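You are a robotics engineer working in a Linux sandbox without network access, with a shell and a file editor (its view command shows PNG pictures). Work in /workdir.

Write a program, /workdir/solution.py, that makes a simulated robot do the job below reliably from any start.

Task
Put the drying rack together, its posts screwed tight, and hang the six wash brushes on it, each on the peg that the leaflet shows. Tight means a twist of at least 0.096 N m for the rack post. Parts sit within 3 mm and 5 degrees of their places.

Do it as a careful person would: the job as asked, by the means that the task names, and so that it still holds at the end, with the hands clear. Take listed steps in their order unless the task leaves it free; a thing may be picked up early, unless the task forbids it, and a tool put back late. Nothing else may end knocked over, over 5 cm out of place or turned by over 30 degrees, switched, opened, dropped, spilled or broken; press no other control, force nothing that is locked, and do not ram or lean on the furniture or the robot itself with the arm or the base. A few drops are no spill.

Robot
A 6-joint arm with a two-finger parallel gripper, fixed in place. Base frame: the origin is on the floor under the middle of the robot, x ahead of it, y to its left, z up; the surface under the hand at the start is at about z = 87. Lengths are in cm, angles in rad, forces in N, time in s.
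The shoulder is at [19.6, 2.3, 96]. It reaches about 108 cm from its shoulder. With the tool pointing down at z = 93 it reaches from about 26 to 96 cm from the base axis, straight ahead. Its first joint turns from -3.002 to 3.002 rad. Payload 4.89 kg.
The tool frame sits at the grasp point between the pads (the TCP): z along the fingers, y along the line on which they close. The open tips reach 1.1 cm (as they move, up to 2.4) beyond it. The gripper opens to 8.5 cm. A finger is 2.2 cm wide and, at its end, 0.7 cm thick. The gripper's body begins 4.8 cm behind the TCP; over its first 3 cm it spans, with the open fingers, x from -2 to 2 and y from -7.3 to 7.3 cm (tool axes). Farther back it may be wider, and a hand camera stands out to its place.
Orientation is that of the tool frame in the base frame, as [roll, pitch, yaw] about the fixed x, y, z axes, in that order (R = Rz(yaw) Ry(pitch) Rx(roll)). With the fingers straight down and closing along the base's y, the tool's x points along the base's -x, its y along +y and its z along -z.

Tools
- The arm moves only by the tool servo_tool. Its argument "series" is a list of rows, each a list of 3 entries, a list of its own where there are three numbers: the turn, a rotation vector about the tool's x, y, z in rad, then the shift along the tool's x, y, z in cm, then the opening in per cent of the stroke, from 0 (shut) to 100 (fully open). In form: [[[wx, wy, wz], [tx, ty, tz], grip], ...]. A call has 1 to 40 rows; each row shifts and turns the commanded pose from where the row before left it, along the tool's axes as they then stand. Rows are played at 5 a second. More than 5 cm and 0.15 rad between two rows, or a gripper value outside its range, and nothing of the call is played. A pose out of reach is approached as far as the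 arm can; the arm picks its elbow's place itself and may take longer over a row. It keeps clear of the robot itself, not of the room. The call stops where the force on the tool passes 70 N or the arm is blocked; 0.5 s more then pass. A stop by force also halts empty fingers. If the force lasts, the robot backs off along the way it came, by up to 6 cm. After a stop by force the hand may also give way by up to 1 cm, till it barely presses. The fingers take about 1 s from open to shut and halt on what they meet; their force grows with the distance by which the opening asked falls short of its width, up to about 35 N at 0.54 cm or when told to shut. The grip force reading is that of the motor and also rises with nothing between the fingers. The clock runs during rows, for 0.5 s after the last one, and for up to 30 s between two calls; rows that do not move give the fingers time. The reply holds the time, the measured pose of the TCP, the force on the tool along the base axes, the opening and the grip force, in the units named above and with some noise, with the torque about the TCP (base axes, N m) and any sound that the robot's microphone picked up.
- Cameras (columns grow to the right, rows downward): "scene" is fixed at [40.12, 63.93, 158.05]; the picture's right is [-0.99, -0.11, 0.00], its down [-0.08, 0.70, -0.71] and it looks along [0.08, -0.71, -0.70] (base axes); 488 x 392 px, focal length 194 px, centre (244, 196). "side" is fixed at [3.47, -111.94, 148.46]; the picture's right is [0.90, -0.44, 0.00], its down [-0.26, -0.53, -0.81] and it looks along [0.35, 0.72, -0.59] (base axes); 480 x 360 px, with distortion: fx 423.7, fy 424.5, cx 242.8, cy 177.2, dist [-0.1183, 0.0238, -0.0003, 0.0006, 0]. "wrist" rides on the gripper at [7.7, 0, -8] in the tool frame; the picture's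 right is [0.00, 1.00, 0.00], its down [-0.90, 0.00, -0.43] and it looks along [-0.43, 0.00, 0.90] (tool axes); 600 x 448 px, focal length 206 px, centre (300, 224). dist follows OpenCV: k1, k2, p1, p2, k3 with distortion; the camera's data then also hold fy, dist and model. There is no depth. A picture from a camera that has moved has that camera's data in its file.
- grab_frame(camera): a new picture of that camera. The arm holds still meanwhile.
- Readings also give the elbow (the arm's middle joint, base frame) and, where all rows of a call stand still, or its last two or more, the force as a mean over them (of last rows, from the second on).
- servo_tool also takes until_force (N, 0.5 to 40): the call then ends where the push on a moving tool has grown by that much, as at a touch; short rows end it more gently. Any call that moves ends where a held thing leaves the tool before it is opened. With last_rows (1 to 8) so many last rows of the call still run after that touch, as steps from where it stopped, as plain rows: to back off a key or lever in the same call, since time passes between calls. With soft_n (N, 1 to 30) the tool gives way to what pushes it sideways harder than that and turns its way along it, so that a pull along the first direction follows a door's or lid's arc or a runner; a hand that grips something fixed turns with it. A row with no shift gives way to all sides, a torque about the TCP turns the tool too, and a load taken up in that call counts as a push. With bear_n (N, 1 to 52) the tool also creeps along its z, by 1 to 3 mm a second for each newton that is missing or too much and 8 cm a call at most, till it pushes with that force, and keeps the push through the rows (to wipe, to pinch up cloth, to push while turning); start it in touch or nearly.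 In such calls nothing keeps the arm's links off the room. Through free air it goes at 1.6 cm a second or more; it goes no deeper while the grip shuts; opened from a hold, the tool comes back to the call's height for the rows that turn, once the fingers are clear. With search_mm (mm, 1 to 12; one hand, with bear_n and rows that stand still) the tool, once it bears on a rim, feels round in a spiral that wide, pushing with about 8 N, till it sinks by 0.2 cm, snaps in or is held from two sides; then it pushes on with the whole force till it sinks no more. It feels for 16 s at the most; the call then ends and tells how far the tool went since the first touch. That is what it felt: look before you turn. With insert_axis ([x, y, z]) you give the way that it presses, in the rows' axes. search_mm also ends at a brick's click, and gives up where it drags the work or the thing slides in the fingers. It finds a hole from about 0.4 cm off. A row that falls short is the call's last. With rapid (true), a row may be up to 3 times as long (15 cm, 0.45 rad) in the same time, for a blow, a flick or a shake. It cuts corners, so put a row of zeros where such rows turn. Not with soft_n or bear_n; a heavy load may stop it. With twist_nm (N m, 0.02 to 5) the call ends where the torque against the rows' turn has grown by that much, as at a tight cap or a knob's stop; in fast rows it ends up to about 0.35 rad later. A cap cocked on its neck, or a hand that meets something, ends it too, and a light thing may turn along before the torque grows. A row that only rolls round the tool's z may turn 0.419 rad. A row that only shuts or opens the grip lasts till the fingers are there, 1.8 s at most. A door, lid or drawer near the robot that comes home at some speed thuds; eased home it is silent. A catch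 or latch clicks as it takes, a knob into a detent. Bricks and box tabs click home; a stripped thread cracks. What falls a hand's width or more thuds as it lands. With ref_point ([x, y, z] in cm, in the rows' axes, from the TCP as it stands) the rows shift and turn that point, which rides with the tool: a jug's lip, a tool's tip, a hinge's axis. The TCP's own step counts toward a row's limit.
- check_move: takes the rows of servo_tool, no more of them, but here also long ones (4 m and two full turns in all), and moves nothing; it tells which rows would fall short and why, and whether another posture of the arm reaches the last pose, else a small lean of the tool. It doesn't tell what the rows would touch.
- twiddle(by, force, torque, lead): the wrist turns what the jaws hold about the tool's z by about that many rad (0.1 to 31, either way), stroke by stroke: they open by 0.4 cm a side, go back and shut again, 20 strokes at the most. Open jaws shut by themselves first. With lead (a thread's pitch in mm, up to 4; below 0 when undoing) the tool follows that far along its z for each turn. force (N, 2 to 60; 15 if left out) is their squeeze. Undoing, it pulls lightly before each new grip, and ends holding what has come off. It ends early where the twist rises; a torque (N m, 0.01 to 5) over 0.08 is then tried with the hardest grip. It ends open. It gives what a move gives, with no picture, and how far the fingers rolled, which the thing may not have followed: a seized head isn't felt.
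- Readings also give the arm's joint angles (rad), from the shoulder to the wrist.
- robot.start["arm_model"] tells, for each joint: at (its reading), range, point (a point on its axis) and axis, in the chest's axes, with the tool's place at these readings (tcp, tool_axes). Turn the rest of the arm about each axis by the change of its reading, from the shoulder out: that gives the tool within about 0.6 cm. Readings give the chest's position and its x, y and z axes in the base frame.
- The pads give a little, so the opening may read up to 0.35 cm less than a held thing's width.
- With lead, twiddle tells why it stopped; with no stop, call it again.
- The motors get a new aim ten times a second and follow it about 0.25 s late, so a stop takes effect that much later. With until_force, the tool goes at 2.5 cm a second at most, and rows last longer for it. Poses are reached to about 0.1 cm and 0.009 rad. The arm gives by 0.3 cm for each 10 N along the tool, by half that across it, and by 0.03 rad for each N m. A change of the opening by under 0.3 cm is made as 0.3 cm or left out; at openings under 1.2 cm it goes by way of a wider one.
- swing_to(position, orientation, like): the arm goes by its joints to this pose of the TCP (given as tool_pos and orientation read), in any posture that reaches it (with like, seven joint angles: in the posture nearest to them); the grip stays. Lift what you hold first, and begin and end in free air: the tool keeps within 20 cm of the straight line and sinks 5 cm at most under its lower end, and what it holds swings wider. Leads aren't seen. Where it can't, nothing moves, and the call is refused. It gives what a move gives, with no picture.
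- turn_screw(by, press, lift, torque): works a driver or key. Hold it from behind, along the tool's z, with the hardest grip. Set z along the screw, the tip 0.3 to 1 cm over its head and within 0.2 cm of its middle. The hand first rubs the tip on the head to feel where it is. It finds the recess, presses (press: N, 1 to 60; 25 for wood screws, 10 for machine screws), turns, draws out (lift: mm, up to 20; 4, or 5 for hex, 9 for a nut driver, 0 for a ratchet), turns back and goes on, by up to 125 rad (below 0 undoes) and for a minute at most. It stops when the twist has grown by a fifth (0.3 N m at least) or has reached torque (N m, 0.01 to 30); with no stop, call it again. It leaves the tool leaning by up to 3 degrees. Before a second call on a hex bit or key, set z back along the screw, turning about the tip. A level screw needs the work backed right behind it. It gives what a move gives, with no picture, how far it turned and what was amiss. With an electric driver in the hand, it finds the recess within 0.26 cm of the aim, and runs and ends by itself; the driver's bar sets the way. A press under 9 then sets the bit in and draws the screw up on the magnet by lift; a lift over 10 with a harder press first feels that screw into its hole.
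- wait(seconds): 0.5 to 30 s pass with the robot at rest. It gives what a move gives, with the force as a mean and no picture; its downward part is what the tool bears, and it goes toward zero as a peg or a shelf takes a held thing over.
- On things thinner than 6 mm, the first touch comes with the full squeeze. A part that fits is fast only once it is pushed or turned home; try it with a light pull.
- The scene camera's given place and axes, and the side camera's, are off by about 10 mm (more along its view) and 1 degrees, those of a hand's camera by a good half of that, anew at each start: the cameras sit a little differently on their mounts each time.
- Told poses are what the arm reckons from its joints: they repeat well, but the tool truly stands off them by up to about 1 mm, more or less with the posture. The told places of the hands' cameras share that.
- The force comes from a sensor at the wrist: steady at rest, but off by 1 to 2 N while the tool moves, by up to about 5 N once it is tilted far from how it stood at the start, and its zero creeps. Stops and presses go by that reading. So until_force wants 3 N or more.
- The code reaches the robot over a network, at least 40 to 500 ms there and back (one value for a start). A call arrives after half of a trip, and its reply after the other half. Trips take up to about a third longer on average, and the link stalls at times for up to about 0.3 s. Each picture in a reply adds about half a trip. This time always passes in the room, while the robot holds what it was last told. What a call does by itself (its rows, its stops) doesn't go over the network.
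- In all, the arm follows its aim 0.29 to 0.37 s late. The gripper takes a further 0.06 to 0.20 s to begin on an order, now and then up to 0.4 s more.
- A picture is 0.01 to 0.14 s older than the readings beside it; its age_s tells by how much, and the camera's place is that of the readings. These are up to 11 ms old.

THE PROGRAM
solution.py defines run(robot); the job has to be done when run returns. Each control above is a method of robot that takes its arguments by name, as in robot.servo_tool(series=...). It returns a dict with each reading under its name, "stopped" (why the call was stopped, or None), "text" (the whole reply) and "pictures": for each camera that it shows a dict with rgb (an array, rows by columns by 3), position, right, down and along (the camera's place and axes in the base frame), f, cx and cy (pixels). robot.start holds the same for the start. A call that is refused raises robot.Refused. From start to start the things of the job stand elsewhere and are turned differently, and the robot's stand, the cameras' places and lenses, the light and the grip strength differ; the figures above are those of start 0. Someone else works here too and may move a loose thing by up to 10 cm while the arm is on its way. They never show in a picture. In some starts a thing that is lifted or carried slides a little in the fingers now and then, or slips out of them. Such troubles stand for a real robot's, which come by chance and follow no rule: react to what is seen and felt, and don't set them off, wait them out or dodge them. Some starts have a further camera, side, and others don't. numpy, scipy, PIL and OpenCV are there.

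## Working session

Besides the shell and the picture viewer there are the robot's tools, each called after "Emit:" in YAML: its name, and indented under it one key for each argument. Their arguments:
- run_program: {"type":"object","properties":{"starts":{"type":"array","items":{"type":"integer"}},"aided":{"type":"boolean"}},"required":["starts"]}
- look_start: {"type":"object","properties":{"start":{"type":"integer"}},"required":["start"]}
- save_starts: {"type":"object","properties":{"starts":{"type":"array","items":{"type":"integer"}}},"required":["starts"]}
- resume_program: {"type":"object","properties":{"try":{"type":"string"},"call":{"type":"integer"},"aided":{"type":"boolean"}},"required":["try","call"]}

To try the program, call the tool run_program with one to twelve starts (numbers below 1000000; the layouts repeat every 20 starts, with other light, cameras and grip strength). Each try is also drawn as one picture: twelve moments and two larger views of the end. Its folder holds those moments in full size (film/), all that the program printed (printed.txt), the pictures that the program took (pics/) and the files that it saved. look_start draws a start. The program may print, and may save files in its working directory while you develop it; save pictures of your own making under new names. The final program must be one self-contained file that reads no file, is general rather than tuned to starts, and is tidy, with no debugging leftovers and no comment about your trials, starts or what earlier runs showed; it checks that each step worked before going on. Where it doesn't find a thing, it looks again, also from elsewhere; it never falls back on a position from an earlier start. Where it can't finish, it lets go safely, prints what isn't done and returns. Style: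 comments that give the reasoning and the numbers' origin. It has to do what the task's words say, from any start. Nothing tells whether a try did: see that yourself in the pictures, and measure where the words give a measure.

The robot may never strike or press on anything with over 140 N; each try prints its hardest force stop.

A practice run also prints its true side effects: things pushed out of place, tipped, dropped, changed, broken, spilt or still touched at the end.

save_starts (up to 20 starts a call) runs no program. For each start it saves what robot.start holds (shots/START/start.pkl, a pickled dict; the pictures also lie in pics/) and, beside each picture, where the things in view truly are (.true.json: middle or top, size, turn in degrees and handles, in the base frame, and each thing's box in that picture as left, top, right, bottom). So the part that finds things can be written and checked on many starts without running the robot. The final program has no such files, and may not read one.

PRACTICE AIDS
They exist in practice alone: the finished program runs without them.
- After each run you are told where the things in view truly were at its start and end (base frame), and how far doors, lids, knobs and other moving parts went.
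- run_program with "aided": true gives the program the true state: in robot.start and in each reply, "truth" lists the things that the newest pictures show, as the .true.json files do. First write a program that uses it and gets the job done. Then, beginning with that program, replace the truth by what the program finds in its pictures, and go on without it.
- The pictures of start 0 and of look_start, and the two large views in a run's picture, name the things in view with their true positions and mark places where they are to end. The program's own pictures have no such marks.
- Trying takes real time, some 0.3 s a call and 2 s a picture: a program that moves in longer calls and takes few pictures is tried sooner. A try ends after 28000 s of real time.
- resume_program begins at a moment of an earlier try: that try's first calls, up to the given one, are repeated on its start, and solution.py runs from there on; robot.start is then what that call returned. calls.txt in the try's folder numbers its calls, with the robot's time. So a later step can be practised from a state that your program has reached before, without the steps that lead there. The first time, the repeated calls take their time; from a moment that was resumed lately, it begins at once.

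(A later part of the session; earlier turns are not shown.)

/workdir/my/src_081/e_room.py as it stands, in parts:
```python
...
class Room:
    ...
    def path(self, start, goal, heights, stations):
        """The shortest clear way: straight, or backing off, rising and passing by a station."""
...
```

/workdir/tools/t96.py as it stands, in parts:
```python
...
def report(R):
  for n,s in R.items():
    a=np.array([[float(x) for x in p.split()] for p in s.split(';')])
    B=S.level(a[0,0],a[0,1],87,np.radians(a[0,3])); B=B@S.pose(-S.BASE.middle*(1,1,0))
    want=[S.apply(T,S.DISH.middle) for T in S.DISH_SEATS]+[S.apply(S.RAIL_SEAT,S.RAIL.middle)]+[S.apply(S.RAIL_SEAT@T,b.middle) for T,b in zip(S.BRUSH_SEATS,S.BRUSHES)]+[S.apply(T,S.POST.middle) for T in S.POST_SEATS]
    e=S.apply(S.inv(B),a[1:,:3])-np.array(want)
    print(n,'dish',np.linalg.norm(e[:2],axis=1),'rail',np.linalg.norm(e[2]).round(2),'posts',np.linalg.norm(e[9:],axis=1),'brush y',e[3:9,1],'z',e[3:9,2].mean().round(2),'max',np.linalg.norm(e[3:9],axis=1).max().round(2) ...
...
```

Emit:
run_program:
  starts: [476,477,478,479,480,481,482,483,484,485,486,487]
  aided: false

```text
start 476: the program ran to its end; ended at 1014 s after 359 calls; force stops 0; side effects: none; picture: runs/082_start476/film.png
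truly, at the start (base frame, cm): drying rack base middle [58.7, -69.8, 88.6], turned 98.0 degrees; drip dish middle [47.3, -56.9, 87.8], turned -102.0 degrees; drip dish middle [47.6, -73.2, 87.8], turned -80.0 degrees; peg rail middle [37.6, -69.2, 87.8], turned -81.0 degrees; red wash brush middle [41.1, -38.8, 88.5], turned -94.0 degrees; yellow wash brush middle [42.1, -26.6, 88.5], turned -94.0 degrees; green wash brush middle [40.9, -47.0, 88.5], turned -94.0 degrees; blue wash brush middle [42.2, -30.7, 88.5], turned -94.0 degrees; white wash brush middle [41.6, -43.0, 88.5], turned -94.0 degrees; black wash brush middle [42.4, -34.8, 88.5], turned -94.0 degrees; rack post middle [56.1, -41.7, 97.6], turned -95.0 degrees; rack post middle [55.6, -48.1, 97.6], turned -95.0 degrees; brush rest middle [42.4, -36.8, 87.6], turned -94.0 degrees; lid middle [72.0, -34.0, 103.7], turned 180.0 degrees; post holder middle [55.9, -44.9, 88.1], turned -95.0 degrees; glass storage jar middle [72.0, -34.0, 95.2], turned 180.0 degrees
truly, at the end (base frame, cm): drying rack base middle [47.5, -62.6, 88.6], turned -82.0 degrees; drip dish middle [45.0, -57.2, 89.1], turned -82.0 degrees; drip dish middle [46.6, -68.6, 89.1], turned -82.0 degrees; peg rail middle [48.4, -62.5, 106.6], turned -82.0 degrees; red wash brush middle [45.7, -53.3, 99.6], turned -82.0 degrees; yellow wash brush middle [46.4, -57.0, 99.8], turned -83.0 degrees; green wash brush middle [46.6, -60.8, 100.0], turned -82.0 degrees; blue wash brush middle [47.2, -64.6, 100.2], turned -82.0 degrees; white wash brush middle [48.0, -68.4, 100.5], turned -83.0 degrees; black wash brush middle [48.2, -72.0, 100.6], turned -83.0 degrees; rack post middle [48.9, -54.8, 98.4], turned 93.0 degrees; rack post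 middle [51.0, -69.8, 98.4], turned 102.0 degrees; post holder middle [55.9, -44.9, 88.1], turned -95.0 degrees; brush rest middle [42.4, -36.8, 87.6], turned -94.0 degrees; dropper middle [50.0, -88.0, 87.7], turned -160.0 degrees; drying rack leaflet middle [77.0, -66.9, 100.3], turned -90.0 degrees
truly, parts that move: art cupboard drawer slides from 0 (shut) to 445 (open) mm: 0 at the start, 0 to 0 on the way, 0 at the end
turn the base: it slipped out of the fingers
right dish: the dish is not where it was
yellow brush: it slipped out of the fingers
The rack is built, and the brushes hang on it.

start 477: the program ran to its end; ended at 860 s after 299 calls; force stops 0; side effects: none; picture: runs/082_start477/film.png
truly, at the start (base frame, cm): drying rack base middle [27.0, -67.8, 88.6], turned -144.0 degrees; drip dish middle [27.0, -51.7, 87.8], turned -129.0 degrees; drip dish middle [14.3, -63.9, 87.8], turned -136.0 degrees; peg rail middle [15.1, -50.1, 87.8], turned -140.0 degrees; red wash brush middle [38.8, -36.7, 88.5], turned -133.0 degrees; yellow wash brush middle [47.3, -27.8, 88.5], turned -133.0 degrees; green wash brush middle [33.5, -43.0, 88.5], turned -133.0 degrees; blue wash brush middle [44.8, -31.0, 88.5], turned -133.0 degrees; white wash brush middle [36.6, -40.2, 88.5], turned -133.0 degrees; black wash brush middle [42.3, -34.3, 88.5], turned -133.0 degrees; rack post middle [47.9, -46.6, 97.6], turned -122.0 degrees; rack post middle [44.5, -52.0, 97.6], turned -122.0 degrees; brush rest middle [41.1, -36.0, 87.6], turned -133.0 degrees; post holder middle [46.2, -49.3, 88.1], turned -122.0 degrees
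truly, at the end (base frame, cm): drying rack base middle [27.0, -67.8, 88.6], turned -145.0 degrees; drip dish middle [30.8, -63.1, 89.1], turned -145.0 degrees; drip dish middle [21.3, -69.8, 89.1], turned -145.0 degrees; peg rail middle [27.5, -68.6, 106.6], turned -145.0 degrees; red wash brush middle [34.5, -62.0, 99.6], turned -145.0 degrees; yellow wash brush middle [31.5, -64.4, 99.8], turned -145.0 degrees; green wash brush middle [28.4, -66.5, 100.0], turned -145.0 degrees; blue wash brush middle [25.1, -68.5, 100.2], turned -143.0 degrees; white wash brush middle [22.2, -70.9, 100.4], turned -145.0 degrees; black wash brush middle [19.0, -73.0, 100.6], turned -145.0 degrees; rack post middle [34.7, -65.5, 98.4], turned 11.0 degrees; rack post middle [22.2, -74.2, 98.4], turned 6.0 degrees; drying rack leaflet middle [43.7, -78.4, 100.3], turned -134.0 degrees; dropper middle [8.5, -76.4, 87.7], turned 155.0 degrees; post holder middle [46.2, -49.3, 88.1], turned -122.0 degrees; lid middle [62.2, -53.7, 103.7], turned 135.0 degrees
left dish: the fingers met something 0.5 cm before the dish
blue brush: it slipped out of the fingers
The rack is built, and the brushes hang on it.

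start 478: the program ran to its end; ended at 733 s after 251 calls; force stops 0; side effects: none; picture: runs/082_start478/film.png
truly, at the start (base frame, cm): drying rack base middle [48.5, -58.5, 88.6], turned -87.0 degrees; drip dish middle [39.3, -50.5, 87.8], turned -91.0 degrees; drip dish middle [37.5, -63.7, 87.8], turned -90.0 degrees; peg rail middle [27.1, -54.9, 87.8], turned -76.0 degrees; red wash brush middle [35.4, -30.1, 88.5], turned -92.0 degrees; yellow wash brush middle [36.0, -17.8, 88.5], turned -92.0 degrees; green wash brush middle [35.5, -38.3, 88.5], turned -92.0 degrees; blue wash brush middle [36.2, -21.9, 88.5], turned -92.0 degrees; white wash brush middle [36.0, -34.2, 88.5], turned -92.0 degrees; black wash brush middle [36.5, -26.0, 88.5], turned -92.0 degrees; rack post middle [50.6, -28.2, 97.6], turned -106.0 degrees; rack post middle [48.9, -34.3, 97.6], turned -106.0 degrees; brush rest middle [36.6, -28.1, 87.6], turned -92.0 degrees
truly, at the end (base frame, cm): drying rack base middle [48.5, -58.4, 88.6], turned -87.0 degrees; drip dish middle [46.5, -52.7, 89.1], turned -86.0 degrees; drip dish middle [47.2, -64.3, 89.1], turned -87.0 degrees; peg rail middle [49.4, -58.3, 106.6], turned -87.0 degrees; red wash brush middle [47.5, -49.0, 99.6], turned -87.0 degrees; yellow wash brush middle [47.8, -52.7, 99.8], turned -87.0 degrees; green wash brush middle [48.2, -56.5, 100.0], turned -87.0 degrees; blue wash brush middle [48.2, -60.2, 100.2], turned -86.0 degrees; white wash brush middle [48.6, -64.0, 100.4], turned -87.0 degrees; black wash brush middle [48.6, -67.9, 100.6], turned -87.0 degrees; rack post middle [50.5, -50.7, 98.4], turned 78.0 degrees; rack post middle [51.4, -65.9, 98.4], turned 79.0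 degrees; drying rack leaflet middle [65.8, -57.1, 100.3], turned -90.0 degrees; dropper middle [40.0, -78.0, 87.7], turned -160.0 degrees; post holder middle [49.7, -31.2, 88.1], turned -106.0 degrees; brush rest middle [36.6, -28.1, 87.6], turned -92.0 degrees
truly, parts that move: art cupboard drawer slides from 0 (shut) to 445 (open) mm: 0 at the start, 0 to 0 on the way, 0 at the end
The rack is built, and the brushes hang on it.

start 479: the program ran to its end; ended at 804 s after 298 calls; force stops 0; side effects: none; picture: runs/082_start479/film.png
truly, at the start (base frame, cm): drying rack base middle [50.1, -58.6, 88.6], turned 91.0 degrees; drip dish middle [37.6, -54.5, 87.8], turned -62.0 degrees; drip dish middle [36.0, -68.5, 87.8], turned -63.0 degrees; peg rail middle [26.5, -64.5, 87.8], turned -92.0 degrees; red wash brush middle [33.2, -36.8, 88.5], turned -84.0 degrees; yellow wash brush middle [32.1, -24.5, 88.5], turned -84.0 degrees; green wash brush middle [34.5, -44.9, 88.5], turned -84.0 degrees; blue wash brush middle [32.9, -28.5, 88.5], turned -84.0 degrees; white wash brush middle [34.5, -40.7, 88.5], turned -84.0 degrees; black wash brush middle [33.8, -32.6, 88.5], turned -84.0 degrees; rack post middle [48.3, -29.8, 97.6], turned -99.0 degrees; rack post middle [47.3, -36.1, 97.6], turned -99.0 degrees
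truly, at the end (base frame, cm): drying rack base middle [49.4, -58.6, 88.6], turned -90.0 degrees; drip dish middle [47.6, -52.8, 89.1], turned -90.0 degrees; drip dish middle [47.8, -64.5, 89.1], turned -90.0 degrees; peg rail middle [50.3, -58.6, 106.6], turned -90.0 degrees; red wash brush middle [49.0, -49.1, 99.6], turned -88.0 degrees; yellow wash brush middle [49.2, -52.9, 99.8], turned -91.0 degrees; green wash brush middle [49.2, -56.7, 100.0], turned -90.0 degrees; blue wash brush middle [49.0, -60.5, 100.2], turned -89.0 degrees; white wash brush middle [49.2, -64.3, 100.4], turned -89.0 degrees; black wash brush middle [49.0, -68.0, 100.6], turned -89.0 degrees; rack post middle [51.8, -51.0, 98.4], turned 88.0 degrees; rack post middle [52.0, -66.2, 98.4], turned 90.0 degrees; drying rack leaflet middle [67.2, -61.5, 100.3], turned -90.0 degrees; lid middle [62.0, -29.0, 103.7], turned 180.0 degrees; brush rest middle [34.2, -34.6, 87.6], turned -84.0 degrees; post holder middle [47.8, -32.9, 88.1], turned -99.0 degrees
truly, parts that move: art cupboard drawer slides from 0 (shut) to 445 (open) mm: 0 at the start, 0 to 0 on the way, 0 at the end
green brush: it slipped out of the fingers
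The rack is built, and the brushes hang on it.

start 480: the program ran to its end; ended at 739 s after 251 calls; force stops 0; side effects: none; picture: runs/082_start480/film.png
truly, at the start (base frame, cm): drying rack base middle [46.4, -61.9, 88.6], turned -89.0 degrees; drip dish middle [36.7, -56.6, 87.8], turned -89.0 degrees; drip dish middle [36.4, -69.5, 87.8], turned -88.0 degrees; peg rail middle [27.7, -60.9, 87.8], turned -86.0 degrees; red wash brush middle [30.3, -35.8, 88.5], turned -87.0 degrees; yellow wash brush middle [29.9, -23.5, 88.5], turned -87.0 degrees; green wash brush middle [31.0, -44.0, 88.5], turned -87.0 degrees; blue wash brush middle [30.5, -27.6, 88.5], turned -87.0 degrees; white wash brush middle [31.3, -39.9, 88.5], turned -87.0 degrees; black wash brush middle [31.1, -31.7, 88.5], turned -87.0 degrees; rack post middle [47.8, -29.8, 97.6], turned -86.0 degrees; rack post middle [48.2, -36.2, 97.6], turned -86.0 degrees; lid middle [62.0, -29.0, 103.7], turned 180.0 degrees; glass storage jar middle [62.0, -29.0, 95.2], turned 180.0 degrees; post holder middle [48.0, -33.0, 88.1], turned -86.0 degrees; brush rest middle [31.4, -33.7, 87.6], turned -87.0 degrees
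truly, at the end (base frame, cm): drying rack base middle [46.4, -61.9, 88.6], turned -89.0 degrees; drip dish middle [44.6, -56.2, 89.1], turned -89.0 degrees; drip dish middle [44.7, -67.7, 89.1], turned -89.0 degrees; peg rail middle [47.3, -61.9, 106.6], turned -89.0 degrees; red wash brush middle [45.9, -52.4, 99.6], turned -89.0 degrees; yellow wash brush middle [45.9, -56.2, 99.8], turned -89.0 degrees; green wash brush middle [45.9, -60.0, 100.0], turned -89.0 degrees; blue wash brush middle [46.2, -63.8, 100.2], turned -89.0 degrees; white wash brush middle [46.3, -67.7, 100.5], turned -89.0 degrees; black wash brush middle [46.2, -71.5, 100.6], turned -89.0 degrees; rack post middle [48.8, -54.3, 98.4], turned 101.0 degrees; rack post middle [49.0, -69.5, 98.4], turned 102.0 degrees; drying rack leaflet middle [64.0, -57.6, 100.3], turned -90.0 degrees; dropper middle [40.0, -83.0, 87.7], turned -160.0 degrees; brush rest middle [31.4, -33.7, 87.6], turned -87.0 degrees; post holder middle [48.0, -33.0, 88.1], turned -86.0 degrees
truly, parts that move: art cupboard drawer slides from 0 (shut) to 445 (open) mm: 0 at the start, 0 to 0 on the way, 0 at the end
The rack is built, and the brushes hang on it.

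start 481: the program ran to its end; ended at 766 s after 277 calls; force stops 0; side effects: none; picture: runs/082_start481/film.png
truly, at the start (base frame, cm): drying rack base middle [43.5, -54.7, 88.6], turned -89.0 degrees; drip dish middle [32.7, -51.1, 87.8], turned -77.0 degrees; drip dish middle [30.1, -66.0, 87.8], turned -98.0 degrees; peg rail middle [20.8, -55.7, 87.8], turned -94.0 degrees; red wash brush middle [26.5, -31.8, 88.5], turned -94.0 degrees; yellow wash brush middle [27.6, -19.6, 88.5], turned -94.0 degrees; green wash brush middle [26.3, -40.0, 88.5], turned -94.0 degrees; blue wash brush middle [27.7, -23.7, 88.5], turned -94.0 degrees; white wash brush middle [27.0, -36.0, 88.5], turned -94.0 degrees; black wash brush middle [27.8, -27.8, 88.5], turned -94.0 degrees; rack post middle [40.7, -25.4, 97.6], turned -73.0 degrees; rack post middle [42.6, -31.5, 97.6], turned -73.0 degrees; brush rest middle [27.8, -29.9, 87.6], turned -94.0 degrees; post holder middle [41.7, -28.4, 88.1], turned -73.0 degrees; lid middle [57.0, -24.0, 103.7], turned -180.0 degrees
truly, at the end (base frame, cm): drying rack base middle [43.6, -54.6, 88.6], turned -88.0 degrees; drip dish middle [41.7, -48.9, 89.1], turned -88.0 degrees; drip dish middle [42.1, -60.5, 89.1], turned -88.0 degrees; peg rail middle [44.4, -54.6, 106.6], turned -88.0 degrees; red wash brush middle [42.7, -45.1, 99.7], turned -88.0 degrees; yellow wash brush middle [42.8, -49.0, 99.9], turned -89.0 degrees; green wash brush middle [43.0, -52.7, 100.1], turned -88.0 degrees; blue wash brush middle [43.2, -56.6, 100.3], turned -89.0 degrees; white wash brush middle [43.5, -60.3, 100.5], turned -88.0 degrees; black wash brush middle [43.3, -64.1, 100.7], turned -89.0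 degrees; rack post middle [45.8, -47.0, 98.4], turned 113.0 degrees; rack post middle [46.3, -62.2, 98.4], turned 120.0 degrees; drying rack leaflet middle [60.9, -59.0, 100.3], turned -87.0 degrees; post holder middle [41.7, -28.4, 88.1], turned -73.0 degrees; brush rest middle [27.8, -29.9, 87.6], turned -94.0 degrees; lid middle [57.0, -24.0, 103.7], turned -180.0 degrees
truly, parts that move: art cupboard drawer slides from 0 (shut) to 445 (open) mm: 0 at the start, 0 to 0 on the way, 0 at the end
The rack is built, and the brushes hang on it.

start 482: the program ran to its end; ended at 715 s after 272 calls; force stops 0; side effects: none; picture: runs/082_start482/film.png
truly, at the start (base frame, cm): drying rack base middle [54.7, -66.8, 88.6], turned -96.0 degrees; drip dish middle [43.3, -60.8, 87.8], turned -103.0 degrees; drip dish middle [44.8, -73.8, 87.8], turned -92.0 degrees; peg rail middle [32.7, -66.9, 87.8], turned -89.0 degrees; red wash brush middle [36.2, -38.1, 88.5], turned -102.0 degrees; yellow wash brush middle [38.9, -26.1, 88.5], turned -102.0 degrees; green wash brush middle [34.9, -46.2, 88.5], turned -102.0 degrees; blue wash brush middle [38.5, -30.2, 88.5], turned -102.0 degrees; white wash brush middle [36.2, -42.2, 88.5], turned -102.0 degrees; black wash brush middle [38.1, -34.2, 88.5], turned -102.0 degrees; rack post middle [55.0, -39.7, 97.6], turned -117.0 degrees; rack post middle [52.1, -45.4, 97.6], turned -117.0 degrees
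truly, at the end (base frame, cm): drying rack base middle [47.4, -63.1, 88.6], turned -96.0 degrees; drip dish middle [46.3, -57.2, 89.1], turned -96.0 degrees; drip dish middle [45.0, -68.6, 89.1], turned -96.0 degrees; peg rail middle [48.3, -63.2, 106.6], turned -96.0 degrees; red wash brush middle [48.0, -53.6, 99.6], turned -96.0 degrees; yellow wash brush middle [47.4, -57.4, 99.8], turned -96.0 degrees; green wash brush middle [47.4, -61.2, 100.1], turned -96.0 degrees; blue wash brush middle [46.8, -64.9, 100.2], turned -96.0 degrees; white wash brush middle [46.5, -68.8, 100.4], turned -96.0 degrees; black wash brush middle [45.9, -72.4, 100.6], turned -95.0 degrees; rack post middle [50.6, -55.8, 98.4], turned 62.0 degrees; rack post middle [49.1, -70.9, 98.4], turned 62.0 degrees; post holder middle [53.6, -42.6, 88.1], turned -117.0 degrees; brush rest middle [37.8, -36.3, 87.6], turned -102.0 degrees; lid middle [67.0, -34.0, 103.7], turned 180.0 degrees; drying rack leaflet middle [72.2, -66.5, 100.3], turned -90.0 degrees
The rack is built, and the brushes hang on it.

start 483: the program ran to its end; ended at 315 s after 132 calls; force stops 0; side effects: none; picture: runs/082_start483/film.png
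truly, at the start (base frame, cm): drying rack base middle [47.2, -70.2, 88.6], turned -99.0 degrees; drip dish middle [35.9, -57.8, 87.8], turned -96.0 degrees; drip dish middle [35.7, -74.0, 87.8], turned -83.0 degrees; peg rail middle [27.8, -73.6, 87.8], turned -89.0 degrees; red wash brush middle [32.6, -40.4, 88.5], turned -89.0 degrees; yellow wash brush middle [32.7, -28.1, 88.5], turned -89.0 degrees; green wash brush middle [33.1, -48.6, 88.5], turned -89.0 degrees; blue wash brush middle [33.1, -32.2, 88.5], turned -89.0 degrees; white wash brush middle [33.5, -44.5, 88.5], turned -89.0 degrees; black wash brush middle [33.6, -36.3, 88.5], turned -89.0 degrees; rack post middle [45.3, -34.3, 97.6], turned -86.0 degrees; rack post middle [45.7, -40.7, 97.6], turned -86.0 degrees
truly, at the end (base frame, cm): drying rack base middle [47.2, -70.2, 88.6], turned -99.0 degrees; drip dish middle [35.9, -57.8, 87.8], turned -96.0 degrees; drip dish middle [35.7, -74.0, 87.8], turned -83.0 degrees; peg rail middle [27.8, -73.6, 87.8], turned -89.0 degrees; red wash brush middle [32.6, -40.4, 88.5], turned -89.0 degrees; yellow wash brush middle [32.7, -28.1, 88.5], turned -89.0 degrees; green wash brush middle [33.1, -48.6, 88.5], turned -89.0 degrees; blue wash brush middle [33.1, -32.2, 88.5], turned -89.0 degrees; white wash brush middle [33.5, -44.5, 88.5], turned -89.0 degrees; black wash brush middle [33.6, -36.3, 88.5], turned -89.0 degrees; rack post middle [45.3, -34.3, 97.6], turned -86.0 degrees; rack post middle [45.7, -40.7, 97.6], turned -86.0 degrees
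find the desk: the rack's base is nowhere to be seen
find the desk: the rack's base is nowhere to be seen
find the desk: the rack's base is nowhere to be seen
find the desk: the rack's base is nowhere to be seen
find the desk: the rack's base is nowhere to be seen
find the desk: the rack's base is nowhere to be seen
find the desk: the rack's base is nowhere to be seen
find the desk: the rack's base is nowhere to be seen
find the desk: the rack's base is nowhere to be seen
find the desk: the rack's base is nowhere to be seen
Not in place: dish, dish, post, post, rail, red brush, yellow brush, green brush, blue brush, white brush, black brush.

start 484: the program ran to its end; ended at 712 s after 256 calls; force stops 0; side effects: none; picture: runs/082_start484/film.png
truly, at the start (base frame, cm): drying rack base middle [47.4, -58.2, 88.6], turned -85.0 degrees; drip dish middle [37.1, -51.6, 87.8], turned -91.0 degrees; drip dish middle [36.5, -64.7, 87.8], turned -98.0 degrees; peg rail middle [26.7, -62.0, 87.8], turned -97.0 degrees; red wash brush middle [33.2, -29.7, 88.5], turned -80.0 degrees; yellow wash brush middle [31.3, -17.6, 88.5], turned -80.0 degrees; green wash brush middle [34.9, -37.8, 88.5], turned -80.0 degrees; blue wash brush middle [32.4, -21.6, 88.5], turned -80.0 degrees; white wash brush middle [34.6, -33.6, 88.5], turned -80.0 degrees; black wash brush middle [33.5, -25.5, 88.5], turned -80.0 degrees; rack post middle [50.1, -23.7, 97.6], turned -106.0 degrees; rack post middle [48.4, -29.9, 97.6], turned -106.0 degrees; lid middle [62.0, -24.0, 103.7], turned 180.0 degrees; glass storage jar middle [62.0, -24.0, 95.2], turned 180.0 degrees; post holder middle [49.3, -26.8, 88.1], turned -106.0 degrees; brush rest middle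 [34.0, -27.5, 87.6], turned -80.0 degrees
truly, at the end (base frame, cm): drying rack base middle [47.4, -58.2, 88.6], turned -85.0 degrees; drip dish middle [45.1, -52.6, 89.1], turned -85.0 degrees; drip dish middle [46.2, -64.1, 89.1], turned -85.0 degrees; peg rail middle [48.3, -58.1, 106.6], turned -85.0 degrees; red wash brush middle [46.1, -48.8, 99.6], turned -85.0 degrees; yellow wash brush middle [46.5, -52.6, 99.8], turned -85.0 degrees; green wash brush middle [46.8, -56.3, 100.1], turned -85.0 degrees; blue wash brush middle [47.2, -60.2, 100.2], turned -85.0 degrees; white wash brush middle [47.7, -63.9, 100.4], turned -85.0 degrees; black wash brush middle [47.7, -67.8, 100.6], turned -85.0 degrees; rack post middle [49.2, -50.4, 98.4], turned 81.0 degrees; rack post middle [50.5, -65.6, 98.4], turned 79.0 degrees; drying rack leaflet middle [66.3, -57.1, 100.3], turned -92.0 degrees; dropper middle [40.0, -78.0, 87.7], turned -160.0 degrees; brush rest middle [34.0, -27.5, 87.6], turned -80.0 degrees; lid middle [62.0, -24.0, 103.7], turned 180.0 degrees
truly, parts that move: art cupboard drawer slides from 0 (shut) to 445 (open) mm: 0 at the start, 0 to 0 on the way, 0 at the end
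The rack is built, and the brushes hang on it.

start 485: the program ran to its end; ended at 875 s after 345 calls; force stops 0; side effects: none; picture: runs/082_start485/film.png
truly, at the start (base frame, cm): drying rack base middle [43.4, -64.3, 88.6], turned 80.0 degrees; drip dish middle [31.4, -56.3, 87.8], turned -100.0 degrees; drip dish middle [31.0, -71.3, 87.8], turned -89.0 degrees; peg rail middle [22.2, -60.9, 87.8], turned 100.0 degrees; red wash brush middle [27.8, -36.9, 88.5], turned -81.0 degrees; yellow wash brush middle [26.1, -24.7, 88.5], turned -81.0 degrees; green wash brush middle [29.4, -45.0, 88.5], turned -81.0 degrees; blue wash brush middle [27.1, -28.7, 88.5], turned -81.0 degrees; white wash brush middle [29.2, -40.8, 88.5], turned -81.0 degrees; black wash brush middle [28.1, -32.7, 88.5], turned -81.0 degrees; rack post middle [42.8, -28.8, 97.6], turned -96.0 degrees; rack post middle [42.2, -35.2, 97.6], turned -96.0 degrees; brush rest middle [28.6, -34.7, 87.6], turned -81.0 degrees; post holder middle [42.5, -32.0, 88.1], turned -96.0 degrees; lid middle [57.0, -29.0, 103.7], turned -180.0 degrees; glass storage jar middle [57.0, -29.0, 95.2], turned -180.0 degrees
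truly, at the end (base frame, cm): drying rack base middle [41.1, -62.9, 88.6], turned -94.0 degrees; drip dish middle [39.8, -57.0, 89.1], turned -94.0 degrees; drip dish middle [39.0, -68.6, 89.1], turned -94.0 degrees; peg rail middle [42.0, -63.0, 106.6], turned -94.0 degrees; red wash brush middle [41.4, -53.5, 99.7], turned -95.0 degrees; yellow wash brush middle [41.1, -57.2, 99.9], turned -94.0 degrees; green wash brush middle [40.8, -61.0, 100.1], turned -95.0 degrees; blue wash brush middle [40.5, -64.8, 100.3], turned -94.0 degrees; white wash brush middle [40.2, -68.7, 100.5], turned -95.0 degrees; black wash brush middle [39.8, -72.4, 100.6], turned -94.0 degrees; rack post middle [44.2, -55.6, 98.4], turned 86.0 degrees; rack post middle [43.0, -70.7, 98.4], turned 84.0 degrees; drying rack leaflet middle [62.3, -61.5, 100.3], turned -90.0 degrees; brush rest middle [28.6, -34.7, 87.6], turned -81.0 degrees; dropper middle [35.0, -83.0, 87.7], turned -160.0 degrees; post holder middle [42.5, -32.0, 88.1], turned -96.0 degrees
truly, parts that move: art cupboard drawer slides from 0 (shut) to 445 (open) mm: 0 at the start, 0 to 0 on the way, 0 at the end
turn the base: it slipped out of the fingers
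yellow brush: it slipped out of the fingers
The rack is built, and the brushes hang on it.

start 486: the program ran to its end; ended at 884 s after 279 calls; force stops 0; side effects: none; picture: runs/082_start486/film.png
truly, at the start (base frame, cm): drying rack base middle [55.6, -58.3, 88.6], turned -92.0 degrees; drip dish middle [39.8, -49.3, 87.8], turned -77.0 degrees; drip dish middle [44.9, -63.1, 87.8], turned -78.0 degrees; peg rail middle [30.7, -56.9, 87.8], turned 95.0 degrees; red wash brush middle [35.2, -30.2, 88.5], turned -95.0 degrees; yellow wash brush middle [36.6, -18.0, 88.5], turned -95.0 degrees; green wash brush middle [34.9, -38.4, 88.5], turned -95.0 degrees; blue wash brush middle [36.6, -22.1, 88.5], turned -95.0 degrees; white wash brush middle [35.7, -34.4, 88.5], turned -95.0 degrees; black wash brush middle [36.6, -26.3, 88.5], turned -95.0 degrees; rack post middle [56.5, -31.6, 97.6], turned -113.0 degrees; rack post middle [54.0, -37.4, 97.6], turned -113.0 degrees
truly, at the end (base frame, cm): drying rack base middle [54.9, -57.5, 88.6], turned -92.0 degrees; drip dish middle [53.4, -51.6, 89.1], turned -92.0 degrees; drip dish middle [52.9, -63.2, 89.1], turned -92.0 degrees; peg rail middle [55.8, -57.5, 106.6], turned -92.0 degrees; red wash brush middle [54.8, -48.0, 99.6], turned -93.0 degrees; yellow wash brush middle [54.7, -51.8, 99.8], turned -92.0 degrees; green wash brush middle [54.6, -55.5, 100.1], turned -92.0 degrees; blue wash brush middle [54.5, -59.4, 100.2], turned -93.0 degrees; white wash brush middle [54.3, -63.1, 100.4], turned -92.0 degrees; black wash brush middle [54.0, -67.0, 100.6], turned -93.0 degrees; rack post middle [57.7, -50.0, 98.4], turned 66.0 degrees; rack post middle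 [57.1, -65.2, 98.4], turned 63.0 degrees; drying rack leaflet middle [72.2, -56.5, 100.3], turned -90.0 degrees; post holder middle [55.2, -34.5, 88.1], turned -113.0 degrees; dropper middle [45.0, -78.0, 87.7], turned -160.0 degrees; lid middle [67.0, -24.0, 103.7], turned 180.0 degrees
truly, parts that move: art cupboard drawer slides from 0 (shut) to 445 (open) mm: 0 at the start, 0 to 0 on the way, 0 at the end
right dish: it slipped out of the fingers
The rack is built, and the brushes hang on it.

start 487: the program ran to its end; ended at 811 s after 284 calls; force stops 0; side effects: none; picture: runs/082_start487/film.png
truly, at the start (base frame, cm): drying rack base middle [49.3, -67.3, 88.6], turned -91.0 degrees; drip dish middle [36.3, -58.5, 87.8], turned -92.0 degrees; drip dish middle [38.9, -76.2, 87.8], turned -79.0 degrees; peg rail middle [28.8, -64.6, 87.8], turned -88.0 degrees; red wash brush middle [36.6, -39.0, 88.5], turned -87.0 degrees; yellow wash brush middle [36.3, -26.7, 88.5], turned -87.0 degrees; green wash brush middle [37.4, -47.2, 88.5], turned -87.0 degrees; blue wash brush middle [36.9, -30.8, 88.5], turned -87.0 degrees; white wash brush middle [37.6, -43.1, 88.5], turned -87.0 degrees; black wash brush middle [37.4, -34.9, 88.5], turned -87.0 degrees; rack post middle [50.9, -34.5, 97.6], turned -83.0 degrees; rack post middle [51.7, -40.9, 97.6], turned -83.0 degrees
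truly, at the end (base frame, cm): drying rack base middle [45.1, -64.3, 88.6], turned -91.0 degrees; drip dish middle [43.5, -58.5, 89.1], turned -91.0 degrees; drip dish middle [43.3, -70.1, 89.1], turned -91.0 degrees; peg rail middle [46.0, -64.3, 106.6], turned -91.0 degrees; red wash brush middle [44.8, -54.8, 99.6], turned -91.0 degrees; yellow wash brush middle [44.9, -58.6, 99.8], turned -91.0 degrees; green wash brush middle [44.8, -62.4, 100.0], turned -91.0 degrees; blue wash brush middle [44.7, -66.1, 100.2], turned -91.0 degrees; white wash brush middle [44.8, -69.9, 100.4], turned -91.0 degrees; black wash brush middle [44.6, -73.7, 100.6], turned -91.0 degrees; rack post middle [47.8, -56.8, 98.4], turned 102.0 degrees; rack post middle [47.5, -72.0, 98.4], turned 105.0 degrees; drying rack leaflet middle [66.8, -63.2, 100.3], turned -91.0 degrees; brush rest middle [37.7, -36.9, 87.6], turned -87.0 degrees; lid middle [62.0, -34.0, 103.7], turned 180.0 degrees; post holder middle [51.3, -37.7, 88.1], turned -83.0 degrees
truly, parts that move: art cupboard drawer slides from 0 (shut) to 445 (open) mm: 0 at the start, 0 to 0 on the way, 0 at the end
green brush: the green brush has to be taken another way
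The rack is built, and the brushes hang on it.
```

```bash
cd /workdir && cat > tools/t_082.py <<'EOF'
import sys
sys.path.insert(0,'/workdir/tools')
from t96 import report
R={
476:"47.5 -62.6 88.6 -82;45.0 -57.2 89.1 -82;46.6 -68.6 89.1 -82;48.4 -62.5 106.6 -82;45.7 -53.3 99.6 -82;46.4 -57.0 99.8 -83;46.6 -60.8 100.0 -82;47.2 -64.6 100.2 -82;48.0 -68.4 100.5 -83;48.2 -72.0 100.6 -83;48.9 -54.8 98.4 0;51.0 -69.8 98.4 0",
477:"27.0 -67.8 88.6 -145;30.8 -63.1 89.1 -145;21.3 -69.8 89.1 -145;27.5 -68.6 106.6 -145;34.5 -62.0 99.6 -145;31.5 -64.4 99.8 -145;28.4 -66.5 100.0 -145;25.1 -68.5 100.2 -143;22.2 -70.9 100.4 -145;19.0 -73.0 100.6 -145;34.7 -65.5 98.4 0;22.2 -74.2 98.4 0",
478:"48.5 -58.4 88.6 -87;46.5 -52.7 89.1 -86;47.2 -64.3 89.1 -87;49.4 -58.3 106.6 -87;47.5 -49.0 99.6 -87;47.8 -52.7 99.8 -87;48.2 -56.5 100.0 -87;48.2 -60.2 100.2 -86;48.6 -64.0 100.4 -87;48.6 -67.9 100.6 -87;50.5 -50.7 98.4 0;51.4 -65.9 98.4 0",
479:"49.4 -58.6 88.6 -90;47.6 -52.8 89.1 -90;47.8 -64.5 89.1 -90;50.3 -58.6 106.6 -90;49.0 -49.1 99.6 -88;49.2 -52.9 99.8 -91;49.2 -56.7 100.0 -90;49.0 -60.5 100.2 -89;49.2 -64.3 100.4 -89;49.0 -68.0 100.6 -89;51.8 -51.0 98.4 0;52.0 -66.2 98.4 0",
480:"46.4 -61.9 88.6 -89;44.6 -56.2 89.1 -89;44.7 -67.7 89.1 -89;47.3 -61.9 106.6 -89;45.9 -52.4 99.6 -89;45.9 -56.2 99.8 -89;45.9 -60.0 100.0 -89;46.2 -63.8 100.2 -89;46.3 -67.7 100.5 -89;46.2 -71.5 100.6 -89;48.8 -54.3 98.4 0;49.0 -69.5 98.4 0",
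481:"43.6 -54.6 88.6 -88;41.7 -48.9 89.1 -88;42.1 -60.5 89.1 -88;44.4 -54.6 106.6 -88;42.7 -45.1 99.7 -88;42.8 -49.0 99.9 -89;43.0 -52.7 100.1 -88;43.2 -56.6 100.3 -89;43.5 -60.3 100.5 -88;43.3 -64.1 100.7 -89;45.8 -47.0 98.4 0;46.3 -62.2 98.4 0",
482:"47.4 -63.1 88.6 -96;46.3 -57.2 89.1 -96;45.0 -68.6 89.1 -96;48.3 -63.2 106.6 -96;48.0 -53.6 99.6 -96;47.4 -57.4 99.8 -96;47.4 -61.2 100.1 -96;46.8 -64.9 100.2 -96;46.5 -68.8 100.4 -96;45.9 -72.4 100.6 -95;50.6 -55.8 98.4 0;49.1 -70.9 98.4 0",
484:"47.4 -58.2 88.6 -85;45.1 -52.6 89.1 -85;46.2 -64.1 89.1 -85;48.3 -58.1 106.6 -85;46.1 -48.8 99.6 -85;46.5 -52.6 99.8 -85;46.8 -56.3 100.1 -85;47.2 -60.2 100.2 -85;47.7 -63.9 100.4 -85;47.7 -67.8 100.6 -85;49.2 -50.4 98.4 0;50.5 -65.6 98.4 0",
485:"41.1 -62.9 88.6 -94;39.8 -57.0 89.1 -94;39.0 -68.6 89.1 -94;42.0 -63.0 106.6 -94;41.4 -53.5 99.7 -95;41.1 -57.2 99.9 -94;40.8 -61.0 100.1 -95;40.5 -64.8 100.3 -94;40.2 -68.7 100.5 -95;39.8 -72.4 100.6 -94;44.2 -55.6 98.4 0;43.0 -70.7 98.4 0",
486:"54.9 -57.5 88.6 -92;53.4 -51.6 89.1 -92;52.9 -63.2 89.1 -92;55.8 -57.5 106.6 -92;54.8 -48.0 99.6 -93;54.7 -51.8 99.8 -92;54.6 -55.5 100.1 -92;54.5 -59.4 100.2 -93;54.3 -63.1 100.4 -92;54.0 -67.0 100.6 -93;57.7 -50.0 98.4 0;57.1 -65.2 98.4 0",
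487:"45.1 -64.3 88.6 -91;43.5 -58.5 89.1 -91;43.3 -70.1 89.1 -91;46.0 -64.3 106.6 -91;44.8 -54.8 99.6 -91;44.9 -58.6 99.8 -91;44.8 -62.4 100.0 -91;44.7 -66.1 100.2 -91;44.8 -69.9 100.4 -91;44.6 -73.7 100.6 -91;47.8 -56.8 98.4 0;47.5 -72.0 98.4 0",
}
report(R)
EOF
python3 tools/t_082.py; ls runs/082_start483/pics | head -80; head -30 runs/082_start483/calls.txt; ls -la src
```

```text
476 dish [0.12 0.06] rail 0.06 posts [0.1  0.07] brush y [-0.02  0.16 -0.17 -0.11  0.16 -0.15] z -0.35 max 0.41 yaw 1.0
477 dish [0.06 0.09] rail 0.1 posts [0.14 0.09] brush y [ 0.02  0.27  0.21 -0.05  0.26  0.14] z -0.37 max 0.46 yaw 2.0
478 dish [0.05 0.11] rail 0.08 posts [0.02 0.11] brush y [-0.04  0.07  0.27  0.08  0.28  0.07] z -0.37 max 0.47 yaw 1.0
479 dish [0.11 0.15] rail 0.05 posts [0.  0.2] brush y [0.07 0.27 0.27 0.07 0.27 0.07] z -0.37 max 0.46 yaw 2.0
480 dish [0.09 0.12] rail 0.05 posts [0.14 0.08] brush y [0.14 0.07 0.   0.24 0.27 0.1 ] z -0.35 max 0.44 yaw 0.0
481 dish [0.06 0.07] rail 0.06 posts [0.1 0.1] brush y [-0.1  -0.13 -0.06  0.    0.17 -0.16] z -0.27 max 0.32 yaw 1.0
482 dish [0.07 0.15] rail 0.06 posts [0.02 0.11] brush y [ 0.07 -0.13  0.27  0.06  0.17 -0.05] z -0.35 max 0.41 yaw 1.0
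484 dish [0.12 0.06] rail 0.06 posts [0.07 0.06] brush y [-0.01  0.06  0.04  0.1   0.27 -0.07] z -0.35 max 0.46 yaw 0.0
485 dish [0.05 0.06] rail 0.07 posts [0.21 0.06] brush y [ 0.11  0.07  0.04  0.   -0.02 -0.16] z -0.29 max 0.41 yaw 1.0
486 dish [0.07 0.12] rail 0.06 posts [0.14 0.07] brush y [ 0.04  0.07  0.1   0.14  0.07 -0.1 ] z -0.35 max 0.39 yaw 1.0
487 dish [0.06 0.06] rail 0.05 posts [0.18 0.15] brush y [0.   0.17 0.14 0.1  0.27 0.13] z -0.37 max 0.47 yaw 0.0
000_scene.json
000_scene.png
000_side.json
000_side.png
000_wrist.json
000_wrist.png
004_wrist.json
004_wrist.png
007_wrist.json
007_wrist.png
010_wrist.json
010_wrist.png
013_wrist.json
013_wrist.png
016_wrist.json
016_wrist.png
018_wrist.json
018_wrist.png
021_wrist.json
021_wrist.png
024_wrist.json
024_wrist.png
027_wrist.json
027_wrist.png
031_wrist.json
031_wrist.png
035_wrist.json
035_wrist.png
038_wrist.json
038_wrist.png
041_wrist.json
041_wrist.png
045_wrist.json
045_wrist.png
049_wrist.json
049_wrist.png
051_wrist.json
051_wrist.png
054_wrist.json
054_wrist.png
056_wrist.json
056_wrist.png
059_wrist.json
059_wrist.png
062_wrist.json
062_wrist.png
065_wrist.json
065_wrist.png
067_wrist.json
067_wrist.png
070_wrist.json
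070_wrist.png
072_wrist.json
072_wrist.png
076_wrist.json
076_wrist.png
079_wrist.json
079_wrist.png
081_wrist.json
081_wrist.png
084_wrist.json
084_wrist.png
086_wrist.json
086_wrist.png
088_wrist.json
088_wrist.png
091_wrist.json
091_wrist.png
093_wrist.json
093_wrist.png
096_wrist.json
096_wrist.png
098_wrist.json
098_wrist.png
101_wrist.json
101_wrist.png
103_wrist.json
103_wrist.png
105_wrist.json
105_wrist.png
1 1.8 s servo_tool
2 6.2 s servo_tool
3 6.6 s grab_frame
4 11.2 s servo_tool
5 11.7 s grab_frame
6 16.2 s servo_tool
7 16.7 s grab_frame
8 21.4 s servo_tool
9 21.9 s grab_frame
10 27.7 s servo_tool
11 28.1 s grab_frame
12 32.5 s servo_tool
13 33.0 s grab_frame
14 36.9 s servo_tool
15 37.3 s grab_frame
16 41.7 s servo_tool
17 42.2 s grab_frame
18 48.1 s servo_tool
19 48.5 s grab_frame
20 58.0 s servo_tool
21 59.4 s servo_tool
22 59.8 s grab_frame
23 63.3 s servo_tool
24 65.3 s servo_tool
25 65.7 s grab_frame
26 70.1 s servo_tool
27 70.6 s grab_frame
28 78.8 s servo_tool
29 79.2 s grab_frame
30 88.0 s servo_tool
total 236
drwxr-xr-x 2 agent agent  4096 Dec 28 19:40 .
drwxr-xr-x 9 agent agent  4096 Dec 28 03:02 ..
-rw-r--r-- 1 agent agent  2771 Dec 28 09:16 a_geom.py
-rw-r--r-- 1 agent agent  8474 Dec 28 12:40 b_arm.py
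-rw-r--r-- 1 agent agent  7095 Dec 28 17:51 c_search.py
-rw-r--r-- 1 agent agent 18762 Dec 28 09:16 c_vision.py
-rw-r--r-- 1 agent agent 11417 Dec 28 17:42 d_parts.py
-rw-r--r-- 1 agent agent  6551 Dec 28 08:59 e_room.py
-rw-r--r-- 1 agent agent  1820 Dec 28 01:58 exp_head.py
-rw-r--r-- 1 agent agent 22352 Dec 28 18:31 f_bench.py
-rw-r--r-- 1 agent agent 35048 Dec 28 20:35 g_job.py
-rw-r--r-- 1 agent agent  3962 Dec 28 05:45 x_dev.py
-rw-r--r-- 1 agent agent  1118 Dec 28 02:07 x_exp.py
-rw-r--r-- 1 agent agent  1020 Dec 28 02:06 y1.py
-rw-r--r-- 1 agent agent  1860 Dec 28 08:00 y10.py
-rw-r--r-- 1 agent agent  1053 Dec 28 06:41 y11.py
-rw-r--r-- 1 agent agent   314 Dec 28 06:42 y12.py
-rw-r--r-- 1 agent agent   333 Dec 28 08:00 y13.py
-rw-r--r-- 1 agent agent  1876 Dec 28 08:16 y14.py
-rw-r--r-- 1 agent agent  2484 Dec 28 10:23 y15.py
-rw-r--r-- 1 agent agent   647 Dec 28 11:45 y16.py
-rw-r--r-- 1 agent agent  1856 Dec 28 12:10 y17.py
-rw-r--r-- 1 agent agent  2264 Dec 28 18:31 y18.py
-rw-r--r-- 1 agent agent   621 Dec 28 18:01 y19.py
-rw-r--r-- 1 agent agent  1637 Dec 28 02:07 y2.py
-rw-r--r-- 1 agent agent   399 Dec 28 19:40 y20.py
-rw-r--r-- 1 agent agent  1474 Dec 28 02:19 y3.py
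-rw-r--r-- 1 agent agent  1458 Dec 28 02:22 y4.py
-rw-r--r-- 1 agent agent  1010 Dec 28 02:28 y5.py
-rw-r--r-- 1 agent agent  1935 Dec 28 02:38 y6.py
-rw-r--r-- 1 agent agent   914 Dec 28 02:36 y7.py
-rw-r--r-- 1 agent agent   464 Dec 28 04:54 y8.py
-rw-r--r-- 1 agent agent   187 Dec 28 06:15 y9.py
-rw-r--r-- 1 agent agent    67 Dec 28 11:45 z_arg.py
-rw-r--r-- 1 agent agent  6099 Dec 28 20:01 z_res.py
```

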